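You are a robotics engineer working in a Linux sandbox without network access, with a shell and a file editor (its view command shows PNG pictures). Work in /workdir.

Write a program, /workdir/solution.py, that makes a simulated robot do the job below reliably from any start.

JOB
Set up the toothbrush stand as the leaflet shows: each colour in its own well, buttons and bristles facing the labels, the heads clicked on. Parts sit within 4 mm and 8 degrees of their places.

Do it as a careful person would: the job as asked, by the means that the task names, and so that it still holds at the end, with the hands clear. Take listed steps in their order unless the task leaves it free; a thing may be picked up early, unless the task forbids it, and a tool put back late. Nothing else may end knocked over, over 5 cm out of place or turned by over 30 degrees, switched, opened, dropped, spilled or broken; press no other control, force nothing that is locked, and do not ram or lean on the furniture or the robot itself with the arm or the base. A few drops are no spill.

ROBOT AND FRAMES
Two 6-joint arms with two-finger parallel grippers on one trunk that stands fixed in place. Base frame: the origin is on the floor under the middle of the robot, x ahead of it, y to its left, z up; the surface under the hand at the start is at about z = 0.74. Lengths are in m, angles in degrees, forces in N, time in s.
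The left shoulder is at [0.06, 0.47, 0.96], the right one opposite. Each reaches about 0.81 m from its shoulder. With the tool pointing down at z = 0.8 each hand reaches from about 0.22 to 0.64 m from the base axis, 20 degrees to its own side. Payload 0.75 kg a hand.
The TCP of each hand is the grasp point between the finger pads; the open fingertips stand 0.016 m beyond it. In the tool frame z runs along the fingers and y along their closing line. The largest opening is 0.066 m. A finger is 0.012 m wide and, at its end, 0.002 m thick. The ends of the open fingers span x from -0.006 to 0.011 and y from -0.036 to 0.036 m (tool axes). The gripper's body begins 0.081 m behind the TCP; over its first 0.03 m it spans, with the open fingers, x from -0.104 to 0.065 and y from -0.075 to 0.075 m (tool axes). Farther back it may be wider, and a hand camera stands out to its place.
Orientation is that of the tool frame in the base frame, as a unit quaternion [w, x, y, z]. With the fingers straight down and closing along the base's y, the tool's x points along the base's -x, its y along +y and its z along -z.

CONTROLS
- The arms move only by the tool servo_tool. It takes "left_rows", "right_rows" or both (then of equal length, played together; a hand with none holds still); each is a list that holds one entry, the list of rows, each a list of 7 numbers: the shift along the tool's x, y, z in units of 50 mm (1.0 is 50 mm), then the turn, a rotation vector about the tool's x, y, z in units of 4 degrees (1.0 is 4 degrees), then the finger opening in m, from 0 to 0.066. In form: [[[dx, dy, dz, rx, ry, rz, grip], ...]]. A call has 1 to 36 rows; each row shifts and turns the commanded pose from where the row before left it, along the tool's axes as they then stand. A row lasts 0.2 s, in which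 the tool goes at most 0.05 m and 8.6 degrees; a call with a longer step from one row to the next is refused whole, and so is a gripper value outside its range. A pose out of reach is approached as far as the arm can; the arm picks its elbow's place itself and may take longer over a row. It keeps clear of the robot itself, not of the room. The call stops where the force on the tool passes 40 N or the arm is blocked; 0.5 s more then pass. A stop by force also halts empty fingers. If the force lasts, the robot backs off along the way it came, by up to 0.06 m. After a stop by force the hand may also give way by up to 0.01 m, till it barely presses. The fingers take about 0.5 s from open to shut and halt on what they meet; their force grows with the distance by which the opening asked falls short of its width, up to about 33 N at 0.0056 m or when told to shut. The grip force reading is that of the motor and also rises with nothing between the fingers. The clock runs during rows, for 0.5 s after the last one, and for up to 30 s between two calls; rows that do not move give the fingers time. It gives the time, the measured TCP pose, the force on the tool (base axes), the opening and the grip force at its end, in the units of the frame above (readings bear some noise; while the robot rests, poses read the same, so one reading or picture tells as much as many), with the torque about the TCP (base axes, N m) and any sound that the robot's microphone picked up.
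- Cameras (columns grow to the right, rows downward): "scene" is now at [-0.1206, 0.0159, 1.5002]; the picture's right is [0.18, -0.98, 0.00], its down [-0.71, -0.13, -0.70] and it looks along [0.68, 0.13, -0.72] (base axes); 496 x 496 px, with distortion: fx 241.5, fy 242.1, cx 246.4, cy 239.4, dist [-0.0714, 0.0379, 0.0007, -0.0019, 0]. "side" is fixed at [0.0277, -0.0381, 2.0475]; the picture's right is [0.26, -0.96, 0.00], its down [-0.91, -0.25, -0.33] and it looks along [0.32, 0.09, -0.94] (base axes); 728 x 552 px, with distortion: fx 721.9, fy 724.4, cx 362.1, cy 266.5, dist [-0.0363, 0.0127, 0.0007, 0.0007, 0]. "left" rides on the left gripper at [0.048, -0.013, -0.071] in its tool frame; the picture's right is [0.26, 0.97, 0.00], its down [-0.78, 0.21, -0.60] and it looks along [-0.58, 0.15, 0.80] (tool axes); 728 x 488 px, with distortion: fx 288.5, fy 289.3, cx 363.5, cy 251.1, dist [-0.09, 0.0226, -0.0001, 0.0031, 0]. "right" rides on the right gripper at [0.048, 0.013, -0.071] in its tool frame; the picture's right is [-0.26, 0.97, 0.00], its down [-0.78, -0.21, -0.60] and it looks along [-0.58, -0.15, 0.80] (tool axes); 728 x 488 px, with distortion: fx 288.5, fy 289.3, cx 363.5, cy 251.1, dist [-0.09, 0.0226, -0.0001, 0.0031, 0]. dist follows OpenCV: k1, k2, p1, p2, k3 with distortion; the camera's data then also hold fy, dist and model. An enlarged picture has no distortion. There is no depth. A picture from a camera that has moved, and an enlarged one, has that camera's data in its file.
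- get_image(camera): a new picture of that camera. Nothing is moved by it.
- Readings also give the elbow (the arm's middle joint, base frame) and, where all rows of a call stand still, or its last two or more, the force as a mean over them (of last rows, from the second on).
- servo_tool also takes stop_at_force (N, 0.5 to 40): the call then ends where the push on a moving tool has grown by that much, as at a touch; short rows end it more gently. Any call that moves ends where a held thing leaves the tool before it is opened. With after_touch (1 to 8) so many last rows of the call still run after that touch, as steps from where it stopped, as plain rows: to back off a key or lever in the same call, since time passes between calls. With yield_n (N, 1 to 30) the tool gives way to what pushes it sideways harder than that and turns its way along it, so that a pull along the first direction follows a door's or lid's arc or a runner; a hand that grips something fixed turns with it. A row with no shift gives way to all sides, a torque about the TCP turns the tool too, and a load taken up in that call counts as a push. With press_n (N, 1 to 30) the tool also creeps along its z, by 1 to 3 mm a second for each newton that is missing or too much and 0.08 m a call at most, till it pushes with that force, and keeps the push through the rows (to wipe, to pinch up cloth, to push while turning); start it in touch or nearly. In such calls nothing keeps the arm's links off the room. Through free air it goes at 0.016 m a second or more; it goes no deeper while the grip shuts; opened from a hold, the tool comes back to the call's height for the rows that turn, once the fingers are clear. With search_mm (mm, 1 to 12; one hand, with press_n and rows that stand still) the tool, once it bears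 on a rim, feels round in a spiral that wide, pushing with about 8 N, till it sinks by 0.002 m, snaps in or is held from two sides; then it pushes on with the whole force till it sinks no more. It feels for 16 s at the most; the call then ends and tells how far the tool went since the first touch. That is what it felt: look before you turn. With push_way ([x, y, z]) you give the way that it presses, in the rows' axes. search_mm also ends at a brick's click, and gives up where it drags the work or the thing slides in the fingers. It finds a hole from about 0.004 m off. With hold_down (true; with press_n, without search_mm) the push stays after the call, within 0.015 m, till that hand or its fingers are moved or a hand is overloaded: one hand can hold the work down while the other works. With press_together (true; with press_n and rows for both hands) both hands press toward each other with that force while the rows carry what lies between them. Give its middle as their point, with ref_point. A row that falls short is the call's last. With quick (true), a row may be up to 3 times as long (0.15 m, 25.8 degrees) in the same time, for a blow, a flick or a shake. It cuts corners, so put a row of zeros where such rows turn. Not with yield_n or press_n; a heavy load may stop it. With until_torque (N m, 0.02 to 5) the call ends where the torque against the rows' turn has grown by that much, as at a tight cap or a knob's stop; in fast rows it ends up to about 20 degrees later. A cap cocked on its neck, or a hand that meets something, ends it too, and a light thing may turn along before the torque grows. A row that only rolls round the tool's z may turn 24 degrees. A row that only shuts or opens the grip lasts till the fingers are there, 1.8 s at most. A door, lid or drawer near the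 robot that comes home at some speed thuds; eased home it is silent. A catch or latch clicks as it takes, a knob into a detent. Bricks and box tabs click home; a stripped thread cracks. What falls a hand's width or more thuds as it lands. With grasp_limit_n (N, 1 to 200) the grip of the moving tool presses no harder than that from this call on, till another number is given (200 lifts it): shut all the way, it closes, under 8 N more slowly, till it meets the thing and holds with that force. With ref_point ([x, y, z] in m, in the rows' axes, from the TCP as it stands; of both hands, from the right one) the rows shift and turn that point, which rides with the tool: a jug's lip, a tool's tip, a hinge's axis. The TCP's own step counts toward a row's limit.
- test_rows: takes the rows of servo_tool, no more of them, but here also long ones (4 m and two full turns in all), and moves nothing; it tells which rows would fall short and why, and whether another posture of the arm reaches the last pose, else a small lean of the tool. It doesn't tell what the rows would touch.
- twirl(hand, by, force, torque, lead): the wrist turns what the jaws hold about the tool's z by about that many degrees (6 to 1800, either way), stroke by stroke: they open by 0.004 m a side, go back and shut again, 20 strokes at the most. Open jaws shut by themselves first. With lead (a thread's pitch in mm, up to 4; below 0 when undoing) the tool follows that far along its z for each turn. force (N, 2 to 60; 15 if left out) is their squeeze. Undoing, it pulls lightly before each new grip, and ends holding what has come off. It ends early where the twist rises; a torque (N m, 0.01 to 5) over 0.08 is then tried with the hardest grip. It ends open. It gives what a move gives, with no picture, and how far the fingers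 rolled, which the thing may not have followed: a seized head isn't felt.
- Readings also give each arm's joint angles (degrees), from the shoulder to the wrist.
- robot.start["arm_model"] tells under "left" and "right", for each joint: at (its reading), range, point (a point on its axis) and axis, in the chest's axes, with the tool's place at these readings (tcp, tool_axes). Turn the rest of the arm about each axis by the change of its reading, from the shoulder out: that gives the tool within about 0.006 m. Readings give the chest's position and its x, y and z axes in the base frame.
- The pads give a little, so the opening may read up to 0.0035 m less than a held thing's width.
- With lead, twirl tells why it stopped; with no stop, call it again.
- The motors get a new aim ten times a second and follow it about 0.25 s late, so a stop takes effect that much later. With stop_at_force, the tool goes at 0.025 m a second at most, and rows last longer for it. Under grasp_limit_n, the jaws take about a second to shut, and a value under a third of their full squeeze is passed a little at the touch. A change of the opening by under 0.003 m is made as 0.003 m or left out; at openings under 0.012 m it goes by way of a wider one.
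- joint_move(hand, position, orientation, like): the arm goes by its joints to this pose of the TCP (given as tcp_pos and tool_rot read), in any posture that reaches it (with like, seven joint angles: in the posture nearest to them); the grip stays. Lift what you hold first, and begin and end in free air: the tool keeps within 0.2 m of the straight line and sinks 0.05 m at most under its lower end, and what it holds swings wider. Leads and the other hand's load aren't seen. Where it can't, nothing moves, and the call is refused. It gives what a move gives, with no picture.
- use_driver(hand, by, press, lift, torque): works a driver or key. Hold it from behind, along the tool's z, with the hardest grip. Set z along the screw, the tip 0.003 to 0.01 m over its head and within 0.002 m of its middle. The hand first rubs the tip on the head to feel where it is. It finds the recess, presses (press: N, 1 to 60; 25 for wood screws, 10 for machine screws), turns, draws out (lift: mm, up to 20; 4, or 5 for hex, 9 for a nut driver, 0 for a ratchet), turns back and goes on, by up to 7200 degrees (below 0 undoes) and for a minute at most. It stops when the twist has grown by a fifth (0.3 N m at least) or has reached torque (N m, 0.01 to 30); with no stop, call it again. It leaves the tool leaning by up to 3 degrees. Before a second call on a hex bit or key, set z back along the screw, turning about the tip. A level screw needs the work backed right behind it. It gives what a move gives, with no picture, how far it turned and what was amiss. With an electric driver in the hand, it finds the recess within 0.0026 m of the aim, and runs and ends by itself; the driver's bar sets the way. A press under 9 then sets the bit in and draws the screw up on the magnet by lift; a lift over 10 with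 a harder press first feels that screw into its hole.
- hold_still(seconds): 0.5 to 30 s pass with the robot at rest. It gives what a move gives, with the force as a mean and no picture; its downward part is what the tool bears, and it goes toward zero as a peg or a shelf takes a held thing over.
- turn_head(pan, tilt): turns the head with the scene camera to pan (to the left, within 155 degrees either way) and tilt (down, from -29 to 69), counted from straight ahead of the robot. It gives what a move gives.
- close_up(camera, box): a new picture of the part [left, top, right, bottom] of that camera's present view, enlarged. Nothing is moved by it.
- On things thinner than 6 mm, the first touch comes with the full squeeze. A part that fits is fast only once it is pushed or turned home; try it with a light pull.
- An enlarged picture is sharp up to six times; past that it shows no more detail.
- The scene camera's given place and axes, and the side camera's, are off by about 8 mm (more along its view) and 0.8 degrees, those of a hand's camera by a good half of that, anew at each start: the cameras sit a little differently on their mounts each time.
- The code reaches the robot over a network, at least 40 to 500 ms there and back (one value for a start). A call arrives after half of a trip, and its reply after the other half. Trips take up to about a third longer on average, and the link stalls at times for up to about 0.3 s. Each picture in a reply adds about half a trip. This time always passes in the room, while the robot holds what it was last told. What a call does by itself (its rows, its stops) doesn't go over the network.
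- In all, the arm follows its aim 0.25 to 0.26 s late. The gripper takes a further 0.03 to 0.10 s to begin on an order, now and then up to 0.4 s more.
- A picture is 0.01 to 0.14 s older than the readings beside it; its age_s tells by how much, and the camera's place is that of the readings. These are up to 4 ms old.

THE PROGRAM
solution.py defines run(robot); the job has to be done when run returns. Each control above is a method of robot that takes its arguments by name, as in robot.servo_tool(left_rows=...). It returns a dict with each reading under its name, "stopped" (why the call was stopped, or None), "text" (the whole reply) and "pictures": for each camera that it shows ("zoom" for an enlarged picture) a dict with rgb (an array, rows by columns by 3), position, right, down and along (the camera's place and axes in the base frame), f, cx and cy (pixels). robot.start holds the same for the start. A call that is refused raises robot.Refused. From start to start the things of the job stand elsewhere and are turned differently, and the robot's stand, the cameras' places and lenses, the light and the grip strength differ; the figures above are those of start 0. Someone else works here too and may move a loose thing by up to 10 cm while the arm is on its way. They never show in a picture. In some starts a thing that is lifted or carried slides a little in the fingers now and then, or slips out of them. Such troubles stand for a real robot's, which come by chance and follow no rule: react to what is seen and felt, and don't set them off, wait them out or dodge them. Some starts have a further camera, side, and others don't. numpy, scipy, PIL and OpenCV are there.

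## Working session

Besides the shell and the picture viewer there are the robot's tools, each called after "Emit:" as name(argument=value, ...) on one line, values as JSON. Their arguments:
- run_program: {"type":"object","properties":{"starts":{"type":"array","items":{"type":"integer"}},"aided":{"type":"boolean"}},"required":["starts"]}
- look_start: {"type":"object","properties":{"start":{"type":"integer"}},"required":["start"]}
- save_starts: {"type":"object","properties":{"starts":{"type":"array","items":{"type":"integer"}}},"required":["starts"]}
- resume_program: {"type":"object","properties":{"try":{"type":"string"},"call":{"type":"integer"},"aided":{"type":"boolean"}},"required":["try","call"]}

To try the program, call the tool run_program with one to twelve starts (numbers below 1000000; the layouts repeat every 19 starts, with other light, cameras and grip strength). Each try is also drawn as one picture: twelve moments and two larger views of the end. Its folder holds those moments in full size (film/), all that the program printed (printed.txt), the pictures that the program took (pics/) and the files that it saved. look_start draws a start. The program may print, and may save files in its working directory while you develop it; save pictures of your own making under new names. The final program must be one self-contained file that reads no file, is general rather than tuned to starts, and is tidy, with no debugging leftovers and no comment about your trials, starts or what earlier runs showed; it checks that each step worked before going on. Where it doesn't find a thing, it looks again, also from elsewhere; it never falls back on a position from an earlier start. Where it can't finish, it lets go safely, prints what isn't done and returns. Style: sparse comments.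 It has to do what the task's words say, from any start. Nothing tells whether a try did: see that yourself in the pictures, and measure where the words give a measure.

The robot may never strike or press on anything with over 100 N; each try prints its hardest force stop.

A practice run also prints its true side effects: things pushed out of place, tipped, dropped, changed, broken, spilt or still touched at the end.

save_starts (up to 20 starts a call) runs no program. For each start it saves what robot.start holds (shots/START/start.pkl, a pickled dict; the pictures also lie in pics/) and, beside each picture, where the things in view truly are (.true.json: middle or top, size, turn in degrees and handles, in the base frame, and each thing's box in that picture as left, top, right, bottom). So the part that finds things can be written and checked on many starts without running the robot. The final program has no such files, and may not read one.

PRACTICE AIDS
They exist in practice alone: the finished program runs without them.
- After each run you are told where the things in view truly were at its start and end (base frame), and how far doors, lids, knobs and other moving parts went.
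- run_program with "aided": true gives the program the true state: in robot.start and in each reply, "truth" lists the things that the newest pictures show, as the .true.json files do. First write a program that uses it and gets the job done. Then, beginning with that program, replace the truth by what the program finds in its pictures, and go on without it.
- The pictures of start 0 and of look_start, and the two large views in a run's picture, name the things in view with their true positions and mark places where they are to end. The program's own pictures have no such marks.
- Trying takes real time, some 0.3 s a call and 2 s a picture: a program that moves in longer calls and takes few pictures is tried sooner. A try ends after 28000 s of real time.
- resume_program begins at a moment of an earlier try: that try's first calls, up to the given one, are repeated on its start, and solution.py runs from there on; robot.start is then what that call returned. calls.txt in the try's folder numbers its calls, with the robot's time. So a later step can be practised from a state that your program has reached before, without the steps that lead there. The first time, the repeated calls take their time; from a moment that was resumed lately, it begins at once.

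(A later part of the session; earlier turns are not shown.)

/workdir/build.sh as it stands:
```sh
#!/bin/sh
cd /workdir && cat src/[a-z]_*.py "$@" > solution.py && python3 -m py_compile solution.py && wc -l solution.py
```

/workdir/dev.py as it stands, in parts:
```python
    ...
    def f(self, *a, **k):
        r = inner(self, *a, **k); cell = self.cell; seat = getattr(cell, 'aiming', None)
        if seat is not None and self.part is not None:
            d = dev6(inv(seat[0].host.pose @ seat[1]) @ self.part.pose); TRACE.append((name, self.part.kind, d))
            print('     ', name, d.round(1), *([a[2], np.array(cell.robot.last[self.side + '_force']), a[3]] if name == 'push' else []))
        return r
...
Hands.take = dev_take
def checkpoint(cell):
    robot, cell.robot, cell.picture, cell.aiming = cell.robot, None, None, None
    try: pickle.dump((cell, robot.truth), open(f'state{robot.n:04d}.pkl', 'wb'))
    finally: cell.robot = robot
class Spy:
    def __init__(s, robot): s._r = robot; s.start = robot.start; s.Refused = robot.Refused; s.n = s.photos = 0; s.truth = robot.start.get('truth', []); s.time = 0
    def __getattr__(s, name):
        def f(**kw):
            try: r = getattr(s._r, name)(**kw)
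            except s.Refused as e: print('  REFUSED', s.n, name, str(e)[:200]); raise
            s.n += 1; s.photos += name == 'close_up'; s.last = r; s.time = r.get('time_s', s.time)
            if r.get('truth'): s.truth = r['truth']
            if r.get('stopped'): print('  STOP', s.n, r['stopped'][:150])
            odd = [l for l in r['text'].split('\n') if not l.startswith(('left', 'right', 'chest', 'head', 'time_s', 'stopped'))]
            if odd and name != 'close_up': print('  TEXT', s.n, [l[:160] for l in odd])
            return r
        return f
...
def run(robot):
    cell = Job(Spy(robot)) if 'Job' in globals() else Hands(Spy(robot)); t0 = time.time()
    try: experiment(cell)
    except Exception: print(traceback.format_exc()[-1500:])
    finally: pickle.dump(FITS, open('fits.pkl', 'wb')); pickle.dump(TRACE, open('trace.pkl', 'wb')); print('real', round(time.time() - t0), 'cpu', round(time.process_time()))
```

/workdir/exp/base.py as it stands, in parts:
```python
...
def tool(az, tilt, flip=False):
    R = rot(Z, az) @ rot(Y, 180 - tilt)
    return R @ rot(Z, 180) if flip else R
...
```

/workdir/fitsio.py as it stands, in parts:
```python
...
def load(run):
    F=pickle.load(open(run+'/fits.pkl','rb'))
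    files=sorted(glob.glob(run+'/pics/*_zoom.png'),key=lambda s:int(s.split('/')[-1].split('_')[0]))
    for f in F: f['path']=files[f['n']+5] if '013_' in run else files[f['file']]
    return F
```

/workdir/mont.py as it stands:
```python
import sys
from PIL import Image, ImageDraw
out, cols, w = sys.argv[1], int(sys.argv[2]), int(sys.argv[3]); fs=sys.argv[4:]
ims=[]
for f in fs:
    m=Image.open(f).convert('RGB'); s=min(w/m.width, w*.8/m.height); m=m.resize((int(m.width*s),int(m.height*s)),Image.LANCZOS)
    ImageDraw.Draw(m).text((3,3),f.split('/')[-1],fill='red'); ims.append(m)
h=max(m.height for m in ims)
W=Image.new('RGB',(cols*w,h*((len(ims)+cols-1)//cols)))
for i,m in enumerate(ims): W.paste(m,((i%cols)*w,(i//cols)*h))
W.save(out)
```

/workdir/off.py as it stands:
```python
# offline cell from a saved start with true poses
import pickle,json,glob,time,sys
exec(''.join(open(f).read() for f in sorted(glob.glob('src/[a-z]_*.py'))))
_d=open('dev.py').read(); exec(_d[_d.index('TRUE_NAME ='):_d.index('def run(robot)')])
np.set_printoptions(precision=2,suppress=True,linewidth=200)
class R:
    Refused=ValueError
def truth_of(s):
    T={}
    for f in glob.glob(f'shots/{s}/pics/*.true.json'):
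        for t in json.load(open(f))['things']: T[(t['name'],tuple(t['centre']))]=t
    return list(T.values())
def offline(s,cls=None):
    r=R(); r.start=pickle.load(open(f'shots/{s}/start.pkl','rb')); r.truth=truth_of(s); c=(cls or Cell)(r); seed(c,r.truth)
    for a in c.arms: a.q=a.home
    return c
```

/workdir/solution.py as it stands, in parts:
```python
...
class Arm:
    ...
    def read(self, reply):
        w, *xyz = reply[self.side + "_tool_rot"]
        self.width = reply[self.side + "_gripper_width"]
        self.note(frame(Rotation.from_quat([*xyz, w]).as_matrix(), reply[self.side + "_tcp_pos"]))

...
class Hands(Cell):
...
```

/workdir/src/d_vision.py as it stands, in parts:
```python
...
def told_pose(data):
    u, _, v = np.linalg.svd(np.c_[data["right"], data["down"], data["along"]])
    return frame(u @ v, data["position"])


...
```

Emit:
run_program(starts=[0], aided=true)

```text
start 0: the program ran to its end; ended at 121 s after 64 calls; force stops 0; side effects: none; picture: runs/017_start0/film.png
truly, at the start (base frame, m): toothbrush stand middle [0.361, 0.069, 0.753], turned -67.0 degrees; pink brush handle middle [0.576, 0.253, 0.831], turned -60.0 degrees; pink ring middle [0.482, 0.138, 0.744], turned -134.0 degrees; brush hood middle [0.602, -0.142, 0.785], turned -1.0 degrees; blue brush handle middle [0.357, 0.442, 0.831], turned -138.0 degrees; blue ring middle [0.511, 0.052, 0.744], turned 4.0 degrees; brush hood middle [0.443, -0.1, 0.785], turned -41.0 degrees; green brush handle middle [0.364, 0.325, 0.831], turned -55.0 degrees; green ring middle [0.508, 0.189, 0.744], turned -84.0 degrees; brush hood middle [0.513, -0.231, 0.785], turned -9.0 degrees; sand timer middle [0.486, -0.011, 0.781], turned 127.0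 degrees; brush head middle [0.308, -0.129, 0.786], turned -68.0 degrees; brush head middle [0.325, -0.171, 0.786], turned -68.0 degrees; brush head middle [0.341, -0.213, 0.786], turned -68.0 degrees; peg block middle [0.326, -0.171, 0.75], turned -68.0 degrees; toothbrush stand leaflet middle [0.744, 0.161, 0.873], turned -93.0 degrees
truly, at the end (base frame, m): toothbrush stand middle [0.361, 0.069, 0.753], turned -67.0 degrees; pink brush handle middle [0.576, 0.253, 0.831], turned -60.0 degrees; pink ring middle [0.482, 0.138, 0.744], turned -134.0 degrees; brush hood middle [0.602, -0.142, 0.785], turned -1.0 degrees; blue brush handle middle [0.357, 0.442, 0.831], turned -138.0 degrees; blue ring middle [0.511, 0.052, 0.744], turned 4.0 degrees; brush hood middle [0.443, -0.1, 0.785], turned -41.0 degrees; green brush handle middle [0.364, 0.325, 0.831], turned -55.0 degrees; green ring middle [0.508, 0.189, 0.744], turned -84.0 degrees; brush hood middle [0.513, -0.231, 0.785], turned -9.0 degrees; sand timer middle [0.396, -0.002, 0.791], turned 132.0 degrees; brush head middle [0.308, -0.129, 0.786], turned -68.0 degrees; brush head middle [0.325, -0.171, 0.786], turned -68.0 degrees; brush head middle [0.341, -0.213, 0.786], turned -68.0 degrees; peg block middle [0.326, -0.171, 0.75], turned -68.0 degrees; toothbrush stand leaflet middle [0.744, 0.161, 0.873], turned -93.0 degrees
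   look left 0  stand:0.98/s2/n172/d0.2
   look left 1  stand:1.00/s4/n172/d0.7
   look left 2  stand:0.99/s1/n172/d0.5
   look right 3  stand:0.99/s1/n159/d0.2
   look right 4  stand:1.00/s4/n172/d0.7
   look right 5  stand:0.95/s2/n172/d0.1
   look scene 6  stand:1.00/s5/n172/d0.2 block:0.95/s0/n61/d0.8 timer:0.84/s5/n114/d0.7
timer right tilt 25 call 34
   look right 7  timer:0.82/s3/n112/d0.4
   width 0.0228
   look right 8  stand:0.83/s2/n87/d0.2 timer:0.90/s2/n103/d1.0
   look scene 9  stand:1.00/s2/n142/d0.1 timer:0.90/s2/n49/d0.3
   look left 10  stand:0.99/s5/n91/d0.3 timer:0.76/s12/n98/d0.8
      line [-1.5  0.5 22.4  0.3  0.1 -0. ]
      line [-0.3 -0.8 19.1  0.  -0.1 -0. ]
      settle [-0.4 -0.4 18.7  0.2  0.  -0. ]
      line [ 0.7 -0.7 10.7 -0.2  0.   0. ]
      line [ 0.5 -0.6  2.2 -0.3 -0.1 -0.1]
   look right 11  timer:0.75/s4/n85/d0.1
   look right 12  stand:0.81/s2/n68/d0.2 timer:0.86/s5/n92/d0.7
   look left 13  stand:0.97/s4/n67/d0.2 timer:0.88/s2/n90/LOOSE2/d1.5
   seated [-0.45  1.53 -0.94  0.23  0.16  3.11] [([0.75, 0.832], 0, 132.0)]
Traceback (most recent call last):
  File "solution.py", line 1391, in run
    try: experiment(cell)
         ~~~~~~~~~~^^^^^^
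  File "solution.py", line 1429, in experiment
    do(cell, Seat([], cell.stand, (78, 4, 11), 15), cell.timer)
    ~~^^^^^^^^^^^^^^^^^^^^^^^^^^^^^^^^^^^^^^^^^^^^^^^^^^^^^^^^^
  File "solution.py", line 1426, in do
    checkpoint(cell)
    ~~~~~~~~~~^^^^^^
  File "solution.py", line 1353, in checkpoint
    try: pickle.dump((cell, robot.truth), open(f'state{robot.n:04d}.pkl', 'wb'))
         ~~~~~~~~~~~^^^^^^^^^^^^^^^^^^^^^^^^^^^^^^^^^^^^^^^^^^^^^^^^^^^^^^^^^^^^
_pickle.PicklingError: Can't pickle <class '<run_path>.Hands'>: import of module '<run_path>' failed

real 95 cpu 4
```

```bash
cd /workdir && python3 - <<'EOF'
s=open('dev.py').read()
a=s.index("def checkpoint"); b=s.index("class Spy")
s=s[:a]+'''class Saver(pickle.Pickler):
    def reducer_override(self, obj):
        if type(obj).__name__ in globals() and type(obj) is globals()[type(obj).__name__] and not isinstance(obj, Rotation):
            return getattr, (Maker, type(obj).__name__), obj.__dict__
        return NotImplemented
    def persistent_id(self, obj): return 'maker' if obj is Maker else None
class _Maker:
    def __getattr__(self, name): return object.__new__(globals()[name])
Maker = _Maker()
class Loader(pickle.Unpickler):
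    def persistent_load(self, pid): return Maker
def checkpoint(cell):
    robot, cell.robot, cell.picture, cell.aiming = cell.robot, None, None, None
    try:
        with open(f'state{robot.n:04d}.pkl', 'wb') as f: Saver(f).dump((cell, robot.truth, robot.n))
    except Exception as e: print('checkpoint failed', e)
    finally: cell.robot = robot
def restore(path, robot):
    cell, truth, n = Loader(open(path, 'rb')).load(); cell.robot = robot; robot.n = n; robot.truth = truth; return cell
'''+s[b:]
s=s.replace("    cell = Job(Spy(robot)) if 'Job' in globals() else Hands(Spy(robot)); t0 = time.time()","    cell = restore(RESUME, Spy(robot)) if 'RESUME' in globals() else Job(Spy(robot)) if 'Job' in globals() else Hands(Spy(robot)); t0 = time.time()")
open('dev.py','w').write(s)
EOF
sed -i 's/(78, 4, 11), 15)/(78, 4, 10), 16)/' exp/x4.py && ./build.sh dev.py exp/x4.py && python3 - <<'EOF'
import runpy,pickle,os
g=runpy.run_path('/workdir/solution.py')
class R: start=pickle.load(open('/workdir/shots/0/start.pkl','rb')); Refused=ValueError
os.chdir('/tmp'); f=g['run'].__globals__
c=f['Hands'](f['Spy'](R())); f['checkpoint'](c); d=f['restore']('/tmp/state0000.pkl',c.robot); print(d.arms[0].cell is d, d.arms[0].tool.pose)
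EOF
```

```text
1449 solution.py
True [[-1.    0.   -0.01  0.35]
 [ 0.    1.    0.01  0.05]
 [ 0.01  0.01 -1.    0.96]
 [ 0.    0.    0.    1.  ]]
```

Emit:
run_program(starts=[0], aided=true)

```text
start 0: the program ran to its end; ended at 353 s after 218 calls; force stops 1, the hardest at 40 N; side effects: none; picture: runs/018_start0/film.png
truly, at the start (base frame, m): toothbrush stand middle [0.361, 0.069, 0.753], turned -67.0 degrees; pink brush handle middle [0.576, 0.253, 0.831], turned -60.0 degrees; pink ring middle [0.482, 0.138, 0.744], turned -134.0 degrees; brush hood middle [0.602, -0.142, 0.785], turned -1.0 degrees; blue brush handle middle [0.357, 0.442, 0.831], turned -138.0 degrees; blue ring middle [0.511, 0.052, 0.744], turned 4.0 degrees; brush hood middle [0.443, -0.1, 0.785], turned -41.0 degrees; green brush handle middle [0.364, 0.325, 0.831], turned -55.0 degrees; green ring middle [0.508, 0.189, 0.744], turned -84.0 degrees; brush hood middle [0.513, -0.231, 0.785], turned -9.0 degrees; sand timer middle [0.486, -0.011, 0.781], turned 127.0 degrees; brush head middle [0.308, -0.129, 0.786], turned -68.0 degrees; brush head middle [0.325, -0.171, 0.786], turned -68.0 degrees; brush head middle [0.341, -0.213, 0.786], turned -68.0 degrees; peg block middle [0.326, -0.171, 0.75], turned -68.0 degrees; toothbrush stand leaflet middle [0.744, 0.161, 0.873], turned -93.0 degrees
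truly, at the end (base frame, m): toothbrush stand middle [0.361, 0.069, 0.753], turned -67.0 degrees; pink brush handle middle [0.576, 0.253, 0.831], turned -60.0 degrees; pink ring middle [0.482, 0.138, 0.744], turned -134.0 degrees; brush hood middle [0.602, -0.142, 0.785], turned -1.0 degrees; blue brush handle middle [0.357, 0.442, 0.831], turned -138.0 degrees; blue ring middle [0.511, 0.052, 0.744], turned 4.0 degrees; brush hood middle [0.375, 0.048, 0.941], turned -49.0 degrees; green brush handle middle [0.376, 0.046, 0.837], turned -64.0 degrees; green ring middle [0.375, 0.047, 0.9], turned -106.0 degrees; brush hood middle [0.513, -0.231, 0.785], turned -9.0 degrees; sand timer middle [0.396, -0.001, 0.791], turned 133.0 degrees; brush head middle [0.374, 0.046, 0.941], turned -57.0 degrees; brush head middle [0.325, -0.171, 0.786], turned -68.0 degrees; brush head middle [0.341, -0.213, 0.786], turned -68.0 degrees; peg block middle [0.326, -0.171, 0.75], turned -68.0 degrees; toothbrush stand leaflet middle [0.744, 0.161, 0.873], turned -93.0 degrees
 0, -64.0), ([0.896, 0.905], 0, -104.0), ([0.905, 0.977], 1, -57.0)]
hood left tilt 35 call 184
  TEXT 185 ['stops so far: 2, the hardest at 40 N']
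  TEXT 186 ['stops so far: 2, the hardest at 40 N']
  TEXT 187 ['stops so far: 2, the hardest at 40 N']
  TEXT 188 ['stops so far: 2, the hardest at 40 N']
  TEXT 189 ['stops so far: 2, the hardest at 40 N']
   look left 42  hood:0.92/s2/n84/d0.7
  TEXT 191 ['stops so far: 2, the hardest at 40 N']
  TEXT 192 ['stops so far: 2, the hardest at 40 N']
  TEXT 193 ['stops so far: 2, the hardest at 40 N']
  TEXT 194 ['stops so far: 2, the hardest at 40 N']
  TEXT 195 ['stops so far: 2, the hardest at 40 N']
  TEXT 196 ['stops so far: 2, the hardest at 40 N']
   width 0.0274
  TEXT 197 ['stops so far: 2, the hardest at 40 N']
  TEXT 198 ['stops so far: 2, the hardest at 40 N']
   look left 43  handle:- hood:0.93/s0/n81/d0.7
   look scene 44  handle:0.97/s5/n89/d0.2 hood:0.90/s2/n41/d0.8
  TEXT 201 ['stops so far: 2, the hardest at 40 N']
  TEXT 202 ['stops so far: 2, the hardest at 40 N']
   look right 45  handle:- hood:0.94/s5/n72/d0.3
  TEXT 204 ['stops so far: 2, the hardest at 40 N']
      line [ 1.1  0.2 88.3 -0.1 -0.   0. ]
  TEXT 205 ['stops so far: 2, the hardest at 40 N']
      line [ 1.1 -0.1 87.7 -0.1 -0.  -0. ]
  TEXT 206 ['stops so far: 2, the hardest at 40 N']
      settle [ 0.4  0.2 86.3  0.   0.   0. ]
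  TEXT 207 ['stops so far: 2, the hardest at 40 N']
      line [-0.  -1.3 72.8 -0.2  0.1 -0.3]
  TEXT 208 ['stops so far: 2, the hardest at 40 N']
      line [ 0.6  0.1 60.1  0.   0.   0. ]
  TEXT 209 ['stops so far: 2, the hardest at 40 N']
      line [-0.2 -0.5 48.3  0.   0.1 -0.2]
  TEXT 210 ['stops so far: 2, the hardest at 40 N']
      line [-0.4 -1.  35.1 -0.   0.1 -0.4]
  TEXT 211 ['stops so far: 2, the hardest at 40 N']
      line [-0.9 -1.4 21.9 -0.1  0.2 -0.5]
  TEXT 212 ['stops so far: 2, the hardest at 40 N']
      line [-0.3 -0.3  9.7  0.  -0.1  0. ]
  TEXT 213 ['stops so far: 2, the hardest at 40 N']
      line [-0.2  0.7  0.4 -0.   0.2  0.1]
   look left 46  hood:0.88/s0/n81/d0.0
  TEXT 215 ['stops so far: 2, the hardest at 40 N']
  TEXT 216 ['stops so far: 2, the hardest at 40 N']
   look left 47  handle:0.79/s1/n53/d0.1 hood:0.90/s2/n84/LOOSE2/d1.6
   look right 48  handle:0.65/s1/n20/d0.0 hood:0.90/s20/n84/d0.8
   seated [-1.21  0.51 -0.56 -0.08  0.43  5.45] [([0.896, 0.986], 0, -49.0), ([0.746, 0.928], 0, -64.0), ([0.896, 0.905], 0, -106.0), ([0.905, 0.977], 1, -57.0)]
real 351 cpu 15
```

```bash
cd /workdir && grep -v "stops so far" runs/018_start0/printed.txt | cut -c1-230 | sed -n 8,100p; ls runs/018_start0/*.pkl
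```

```text
timer right tilt 25 call 34
   look right 7  timer:0.83/s3/n112/d0.5
   width 0.0228
   look right 8  stand:0.83/s2/n77/d0.2 timer:0.91/s1/n104/d0.6
   look scene 9  stand:0.99/s2/n143/d0.1 timer:0.80/s2/n49/d0.3
   look left 10  stand:0.98/s5/n91/d0.2 timer:0.72/s8/n98/d0.6
      line [ 0.3  1.8 21.8  0.2  0.  -0.2]
      line [-0.5 -1.3 19.5 -0.1  0.2  0.3]
      settle [ 0.5  0.1 17.8 -0.  -0.1  0. ]
      line [-0.2  2.   8.   0.2 -0.1 -0. ]
      line [-0.1 -0.1  0.6  0.3 -0.  -0.2]
   look right 11  timer:0.83/s0/n83/LOOSE1/d1.0
   look right 12  stand:0.82/s1/n78/d0.0 timer:0.91/s5/n90/d0.6
   look left 13  stand:0.96/s5/n67/d0.2 timer:0.87/s8/n90/d0.4
   seated [ 0.01 -0.24  0.31  0.16 -0.03  0.07] [([0.75, 0.832], 0, 133.0)]
green handle left tilt 20 call 60
   look left 14  handle:0.91/s5/n163/d2.5
   width 0.0267
   look left 15  stand:1.00/s1/n62/d0.0 handle:0.91/s0/n154/d0.9
   look scene 16  stand:1.00/s1/n167/d0.1 handle:0.97/s4/n120/d0.3
  STOP 78 stopped (right hand): the arm was blocked (hand on the robot's body); the commanded pose is now the measured one
   look right 17  stand:1.00/s3/n135/d0.2 handle:0.96/s7/n118/d0.7
      line [-0.5 -0.3 28.6  0.1 -0.1  0.3]
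      line [-0.2 -0.5 26.2  0.1 -0.2  0.1]
      settle [ 0.5  0.  23.7  0.2 -0.2  0.1]
      line [ 0.  -0.4 13.2 -0.   0.   0. ]
      line [ 0.2 -0.1  1.6 -0.1 -0.   0.3]
   look left 18  handle:0.88/s3/n136/d0.2
   look left 19  stand:0.86/s0/n72/d0.0 handle:0.90/s2/n143/d0.4
   look right 20  stand:1.00/s1/n123/d0.1 handle:0.92/s14/n119/d0.5
   seated [ 0.    0.3   0.73 -0.18 -0.06  0.13] [([0.746, 0.928], 0, -66.0)]
green ring left tilt 15 call 89
   look left 21  ring:0.97/s1/n38/d1.5
   width 0.0218
   look left 22  handle:0.83/s2/n141/d0.1 ring:1.00/s1/n31/d0.7
   look scene 23  handle:0.92/s8/n158/d0.2 ring:1.00/s1/n14/d0.3
   look right 24  handle:0.94/s1/n47/d0.1 ring:0.81/s2/n26/d0.7
      line [ 2.2  0.5 42.3  0.2 -0.5  0. ]
      line [ 0.8  0.6 36.4  0.2  0.  -0.1]
      settle [ 0.6 -0.1 34.2 -0.1 -0.2  0.1]
      line [ 0.1 -0.3 26.7 -0.1 -0.2 -0.1]
      line [-0.  -0.3 13.5 -0.1 -0.2 -0.2]
      line [ 0.3 -1.   2.3 -0.1 -0.2 -0.3]
   look left 25  ring:0.93/s3/n29/d0.1
   look left 26  handle:0.83/s3/n64/d0.1 ring:1.00/s2/n36/d0.4
   look right 27  handle:0.97/s1/n30/d0.0 ring:1.00/s6/n40/d0.4
   seated [-0.01 -0.38 -0.03  0.    0.    0.08] [([0.746, 0.928], 0, -66.0), ([0.896, 0.905], 0, -102.0)]
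head left tilt 35 call 119
   look left 28  head:0.92/s4/n93/d0.6
   width 0.0125
   look left 29  handle:0.85/s1/n54/d0.1 head:0.84/s1/n89/d1.1
   look scene 30  handle:0.97/s4/n148/d0.2 head:0.77/s7/n30/d0.4
   look right 31  handle:0.86/s3/n66/d0.0 head:0.95/s3/n87/d0.3
      line [ 0.9 -0.1 30.8 -0.2  0.2 -0.1]
      line [-0.7  0.4 24.8  0.   0.2  0.3]
      settle [-1.   0.4 24.1 -0.3  0.3  0.2]
      line [ 2.3  0.3 20.6  0.3 -0.4 -0.1]
      line [ 2.2 -0.7 37.6  0.4 -0.4  0.1]
   look left 32  handle:0.81/s1/n52/d0.1 head:0.83/s1/n89/d0.2
   look scene 33  handle:0.91/s2/n145/d0.1 head:0.88/s8/n32/LOOSE2/d9.7
   look right 34  handle:0.87/s2/n67/d0.1 head:0.83/s8/n93/LOOSE2/d9.5
      line [ 1.1  0.6 34.6  0.4 -0.6 -0.1]
      line [ 1.2 -1.  28.2 -0.  -0.4 -0. ]
      settle [-1.1  0.6 23.9  0.1  0.5  0.1]
      line [ 1.5  0.5 20.5  0.2 -0.3 -0.1]
      line [ 1.5 -0.1 37.  -0.  -0.4 -0.2]
   look left 35  handle:0.85/s2/n54/d0.1 head:0.83/s2/n87/d0.4
   look scene 36  handle:0.93/s1/n143/d0.1 head:0.72/s6/n25/d0.5
   look right 37  handle:0.88/s3/n66/d0.1 head:0.92/s3/n87/d0.1
      line [ 0.8 -0.3 34.6  0.1 -0.5 -0.1]
      line [ 1.3 -0.4 28.6 -0.1 -0.4  0.1]
      settle [-0.4 -0.  26.4 -0.4 -0.2 -0.1]
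      line [ 0.7  0.4 16.9  0.   0.1 -0.1]
      line [ 1.   0.1 15.9  0.1  0.   0. ]
   look left 38  head:0.78/s1/n87/d0.1
      push [-0.8 -0.5 13.6 -0.3  0.4  0.1] 3 [ 2.5 -1.4  4.2] [0. 0. 0. 0. 0. 0.]
      push [-2.3 -0.9 11.9 -0.2  0.5  0.2] 6 [ 1.6 -1.1  9.6] [ 0.   -0.01  0.13  0.06 -0.39  0.1 ]
      push [-3.5 -2.2  7.9 -0.4  1.2 -0.4] 9 [-0.8 -0.2 11.1] [ 0.06  0.11  0.09 -0.19 -0.79  0.5 ]
      push [-1.3 -0.1  6.3  0.   0.1  0.1] 12 [ 5.3 -5.  19.1] [ 0.08  0.23  0.23  0.09 -1.79  0.15]
      push [-2.4 -0.9  5.5 -0.   0.3 -0.1] 15 [-2.6  4.7 17.7] [ 0.1   0.35  0.07 -0.05 -1.78  0.32]
      push [-2.8 -0.6  5.2  0.   0.5 -0.2] 18 [-0.7  1.3 23.2] [ 0.11  0.54 -0.15 -0.   -1.94  0.22]
      push [-3.4 -1.2 -0.5 -0.4  1.1 -0. ] 21 [-0.3 -1.6 25.3] [ 0.1   0.72 -0.3   0.01 -2.25  0.07]
      push [-1.7 -0.1 -0.7 -0.   0.2 -0.1] 24 [ 4.7 -4.2 33. ] [ 0.09  0.82 -0.15  0.09 -3.21  0.05]
      push [-1.6 -0.2 -0.8  0.1  0.2 -0. ] 27 [ 4.9 -6.5 36.6] [ 0.05  0.95 -0.3   0.18 -3.31 -0.08]
      push [-1.8 -0.3 -1.1  0.1  0.2 -0. ] 30 [ 4.5 -4.1 39.7] [ 0.07  1.09 -0.47  0.03 -3.34  0.01]
      push [-3.7 -1.1 -2.7 -0.3  0.6  0. ] 33 [-0.9  0.2 38.8] [ 0.09  1.24 -0.67 -0.13 -3.37  0.1 ]
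  STOP 178 stopped in row 2 (left hand): the force on the tool passed its limit at 40 N (the readings are from after the stop); the commanded pose is now the mea
      push [-3.9 -0.8 -2.5 -0.3  0.7  0. ] 36 [-1.7  4.4 -1.8] [ 0.08  1.48 -0.85 -0.04 -3.84  0.07]
      push [-1.3 -0.9 -1.  -0.4 -0.1 -0.2] 0 [-6.   6.8 -0.6] 0
   look right 39  handle:0.88/s6/n16/d0.3 head:0.87/s2/n87/LOOSE2/d2.6
[ 0.17 -0.22  0.8   1.27 -0.68  2.85]
   look left 40  handle:1.00/s0/n19/d0.1 head:0.98/s2/n93/LOOSE2/d0.6
   look right 41  handle:- head:0.90/s17/n103/d1.2
runs/018_start0/fits.pkl
runs/018_start0/state0060.pkl
runs/018_start0/state0089.pkl
runs/018_start0/state0119.pkl
runs/018_start0/state0184.pkl
runs/018_start0/state0218.pkl
runs/018_start0/trace.pkl
```

```bash
cd /workdir && grep TEXT runs/018_start0/printed.txt | grep -v "\['stops so far: [12], the hardest at [0-9]* N'\]" ; grep -n "seated" runs/018_start0/printed.txt | cut -c1-200; python3 mont.py pics/m.png 3 660 runs/018_start0/o0{31,33,38,39,40,41}.jpg
cat > t11.py <<'EOF'
exec(open('off.py').read())
import glob
for f in sorted(glob.glob('runs/018_start0/pics/*_zoom.json'))[20:21]:
    d=json.load(open(f)); print(f,d)
st=pickle.load(open('shots/0/start.pkl','rb'))
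def ray(cam,u,v):
    d=st['pictures'][cam]; K=np.array([[d['f'],0,d['cx']],[0,d['fy'],d['cy']],[0,0,1]]); p=cv2.undistortPoints(np.array([[[u,v]]],float),K,np.array(d['dist'],float))[0,0]
    T=told_pose(d); return T[:3,3],T[:3,:3]@np.r_[p,1]
for cam,pts in (('side',[(150,440),(400,495),(640,555),(30,400)]),('scene',[(130,318),(300,343),(450,364)])):
    for z in (.74,.8,.83,.86): print(cam,z,[ (lambda o,r:(o+r*(z-o[2])/r[2])[:2].round(3).tolist())(*ray(cam,*p)) for p in pts])
EOF
python3 t11.py
```

```text
  TEXT 78 ['stops so far: 1']
  TEXT 80 ['stops so far: 1']
  TEXT 81 ['stops so far: 1']
  TEXT 82 ['stops so far: 1']
  TEXT 83 ['stops so far: 1']
  TEXT 84 ['stops so far: 1']
  TEXT 86 ['stops so far: 1']
  TEXT 87 ['stops so far: 1']
  TEXT 90 ['stops so far: 1']
  TEXT 91 ['stops so far: 1']
  TEXT 92 ['stops so far: 1']
  TEXT 93 ['stops so far: 1']
  TEXT 94 ['stops so far: 1']
  TEXT 96 ['stops so far: 1']
  TEXT 97 ['stops so far: 1']
  TEXT 98 ['stops so far: 1']
  TEXT 99 ['stops so far: 1']
  TEXT 100 ['stops so far: 1']
  TEXT 101 ['stops so far: 1']
  TEXT 104 ['stops so far: 1']
  TEXT 105 ['stops so far: 1']
  TEXT 107 ['stops so far: 1']
  TEXT 108 ['stops so far: 1']
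  TEXT 109 ['stops so far: 1']
  TEXT 110 ['stops so far: 1']
  TEXT 111 ['stops so far: 1']
  TEXT 112 ['stops so far: 1']
  TEXT 113 ['stops so far: 1']
  TEXT 114 ['stops so far: 1']
  TEXT 116 ['stops so far: 1']
  TEXT 117 ['stops so far: 1']
  TEXT 120 ['stops so far: 1']
  TEXT 121 ['stops so far: 1']
  TEXT 122 ['stops so far: 1']
  TEXT 123 ['stops so far: 1']
  TEXT 124 ['stops so far: 1']
  TEXT 126 ['stops so far: 1']
  TEXT 127 ['stops so far: 1']
  TEXT 128 ['stops so far: 1']
  TEXT 129 ['stops so far: 1']
  TEXT 130 ['stops so far: 1']
  TEXT 131 ['stops so far: 1']
  TEXT 134 ['stops so far: 1']
  TEXT 135 ['stops so far: 1']
  TEXT 137 ['stops so far: 1']
  TEXT 138 ['stops so far: 1']
  TEXT 139 ['stops so far: 1']
  TEXT 140 ['stops so far: 1']
  TEXT 141 ['stops so far: 1']
  TEXT 142 ['stops so far: 1']
  TEXT 143 ['stops so far: 1']
  TEXT 144 ['stops so far: 1']
  TEXT 145 ['stops so far: 1']
  TEXT 149 ['stops so far: 1']
  TEXT 150 ['stops so far: 1']
  TEXT 151 ['stops so far: 1']
  TEXT 152 ['stops so far: 1']
  TEXT 153 ['stops so far: 1']
  TEXT 154 ['stops so far: 1']
  TEXT 155 ['stops so far: 1']
  TEXT 156 ['stops so far: 1']
  TEXT 157 ['stops so far: 1']
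  TEXT 161 ['stops so far: 1']
  TEXT 162 ['stops so far: 1']
  TEXT 163 ['stops so far: 1']
  TEXT 164 ['stops so far: 1']
  TEXT 165 ['stops so far: 1']
  TEXT 167 ['stops so far: 1']
  TEXT 168 ['stops so far: 1']
  TEXT 169 ['stops so far: 1']
  TEXT 170 ['stops so far: 1']
  TEXT 171 ['stops so far: 1']
  TEXT 172 ['stops so far: 1']
  TEXT 173 ['heard: snap', 'stops so far: 1']
  TEXT 174 ['stops so far: 1']
  TEXT 175 ['stops so far: 1']
  TEXT 176 ['stops so far: 1']
  TEXT 177 ['stops so far: 1']
22:   seated [ 0.01 -0.24  0.31  0.16 -0.03  0.07] [([0.75, 0.832], 0, 133.0)]
46:   seated [ 0.    0.3   0.73 -0.18 -0.06  0.13] [([0.746, 0.928], 0, -66.0)]
85:   seated [-0.01 -0.38 -0.03  0.    0.    0.08] [([0.746, 0.928], 0, -66.0), ([0.896, 0.905], 0, -102.0)]
183:   seated [ 1.14  0.49 -0.67 -0.03 -1.19  6.41] [([0.746, 0.928], 0, -64.0), ([0.896, 0.905], 0, -104.0), ([0.905, 0.977], 1, -57.0)]
230:   seated [-1.21  0.51 -0.56 -0.08  0.43  5.45] [([0.896, 0.986], 0, -49.0), ([0.746, 0.928], 0, -64.0), ([0.896, 0.905], 0, -106.0), ([0.905, 0.977], 1, -57.0)]
runs/018_start0/pics/100_zoom.json {'position': [0.1925, -0.0066, 0.8398], 'right': [-0.0522, 0.9709, 0.2337], 'down': [-0.0536, -0.2364, 0.9701], 'along': [0.9972, 0.0382, 0.0643], 'f': 323.5, 'cx': 314.9, 'cy': 291.3, 'age_s': 0.1}
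side 0.74 [[0.057, 0.361], [0.085, -0.091], [0.096, -0.508], [0.064, 0.598]]
side 0.8 [[0.055, 0.343], [0.082, -0.088], [0.093, -0.487], [0.063, 0.569]]
side 0.83 [[0.055, 0.334], [0.081, -0.087], [0.092, -0.476], [0.062, 0.554]]
side 0.86 [[0.054, 0.325], [0.079, -0.086], [0.09, -0.465], [0.061, 0.54]]
scene 0.74 [[0.17, 0.469], [0.191, -0.098], [0.205, -0.546]]
scene 0.8 [[0.147, 0.433], [0.166, -0.089], [0.179, -0.502]]
scene 0.83 [[0.135, 0.415], [0.154, -0.084], [0.166, -0.48]]
scene 0.86 [[0.124, 0.397], [0.142, -0.08], [0.153, -0.458]]
```

View /workdir/pics/m.png

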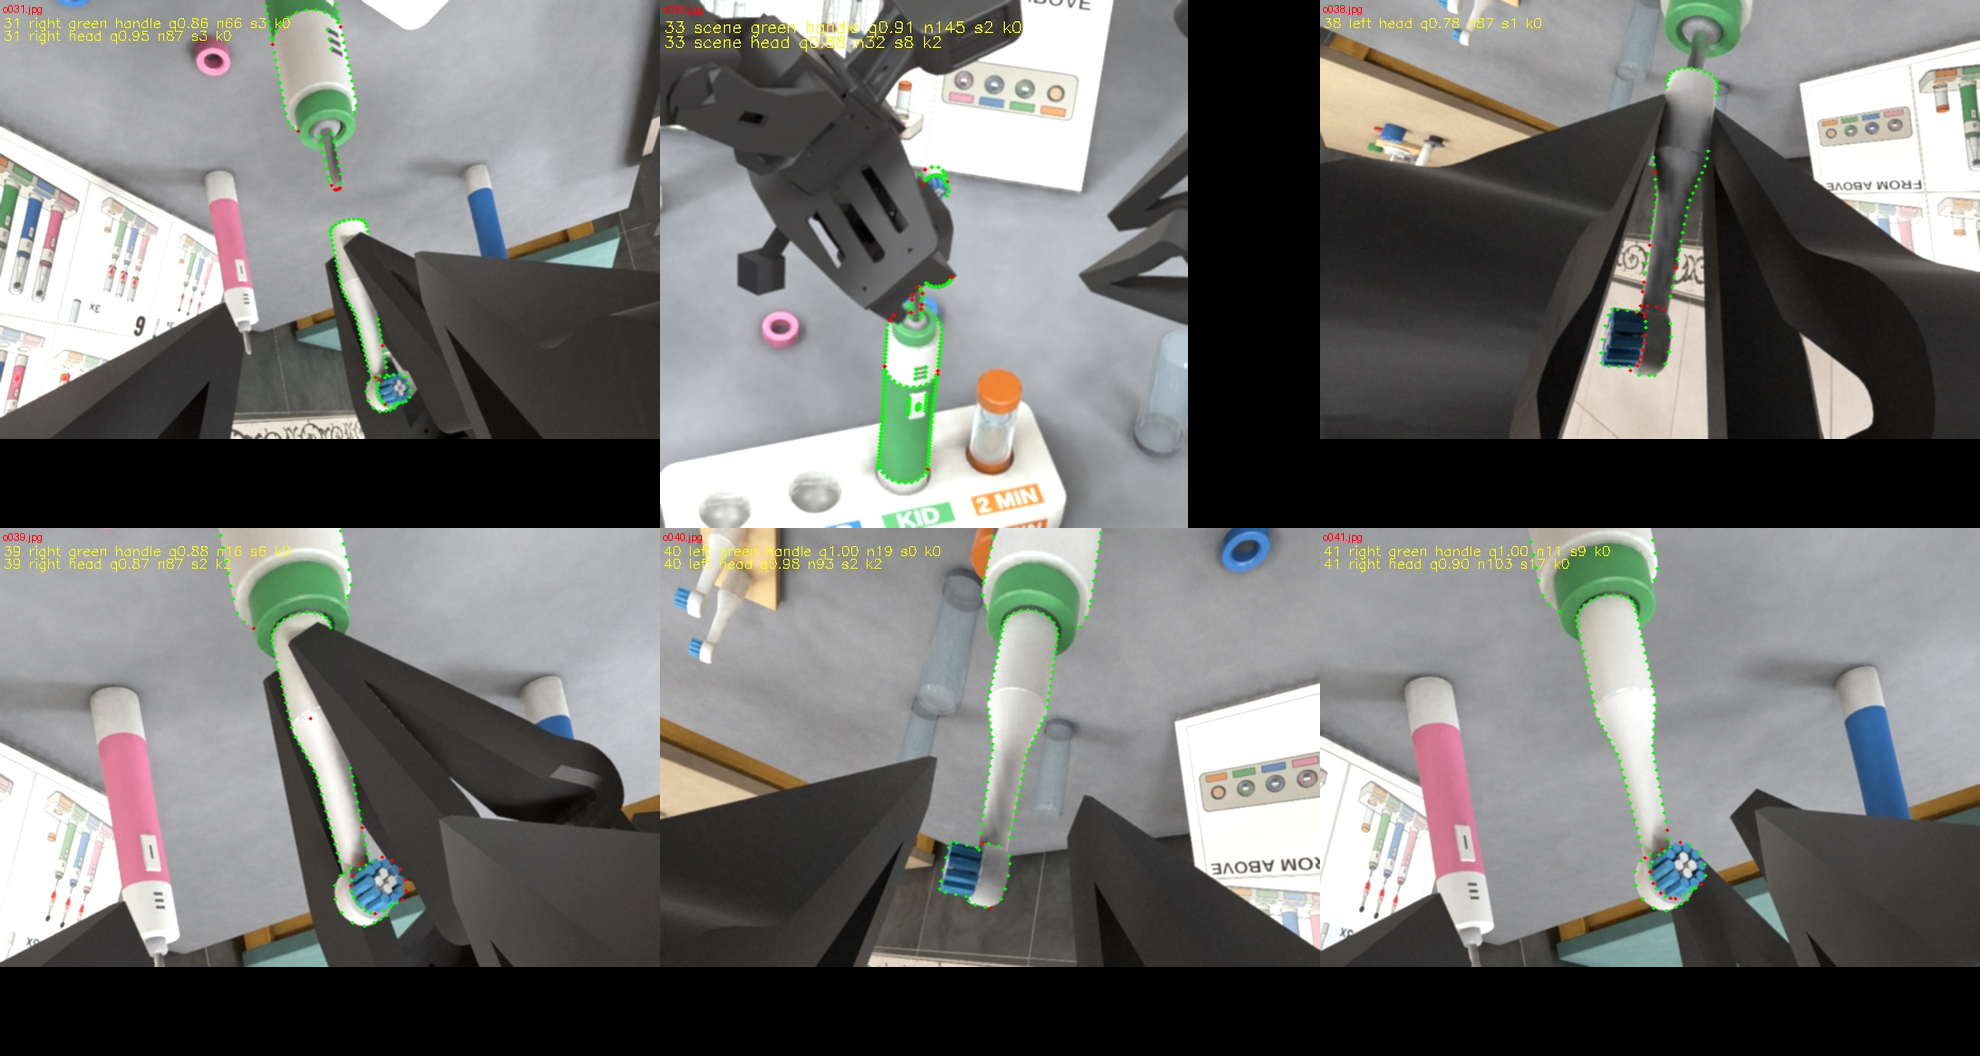

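```bash
cd /workdir; ls; wc -l src/*.py dev.py exp/*.py
```

```text
__pycache__
build.sh
c1.py
c2.py
c3.py
cal.pkl
crop.py
dev.py
dry.py
exp
fing.pkl
fitsio.py
k1.py
k2.py
k3.py
k4.py
k5.py
k6.py
m1.py
m2.py
m2b.py
m3.py
m4.py
m5.py
m6.py
mont.py
off.py
pics
plot.py
runs
shots
solution.py
src
start0
summ.py
t1.py
t10.py
t11.py
t2.py
t3.py
t4.py
t5.py
t6.py
t7.py
t8.py
t9.py
tune.py
  169 src/a_geometry.py
  194 src/b_shapes.py
  152 src/c_belief.py
  169 src/d_vision.py
  188 src/e_arm.py
  186 src/f_cell.py
  128 src/g_plan.py
  108 src/i_hands.py
  114 dev.py
  110 exp/base.py
   18 exp/e1.py
   13 exp/e2.py
   20 exp/e3.py
   27 exp/e4.py
   18 exp/e5.py
   33 exp/e6.py
   21 exp/e7.py
   19 exp/e8.py
   19 exp/e9.py
   81 exp/vis.py
   33 exp/x1.py
   94 exp/x2.py
   24 exp/x3.py
   41 exp/x4.py
 1979 total
```

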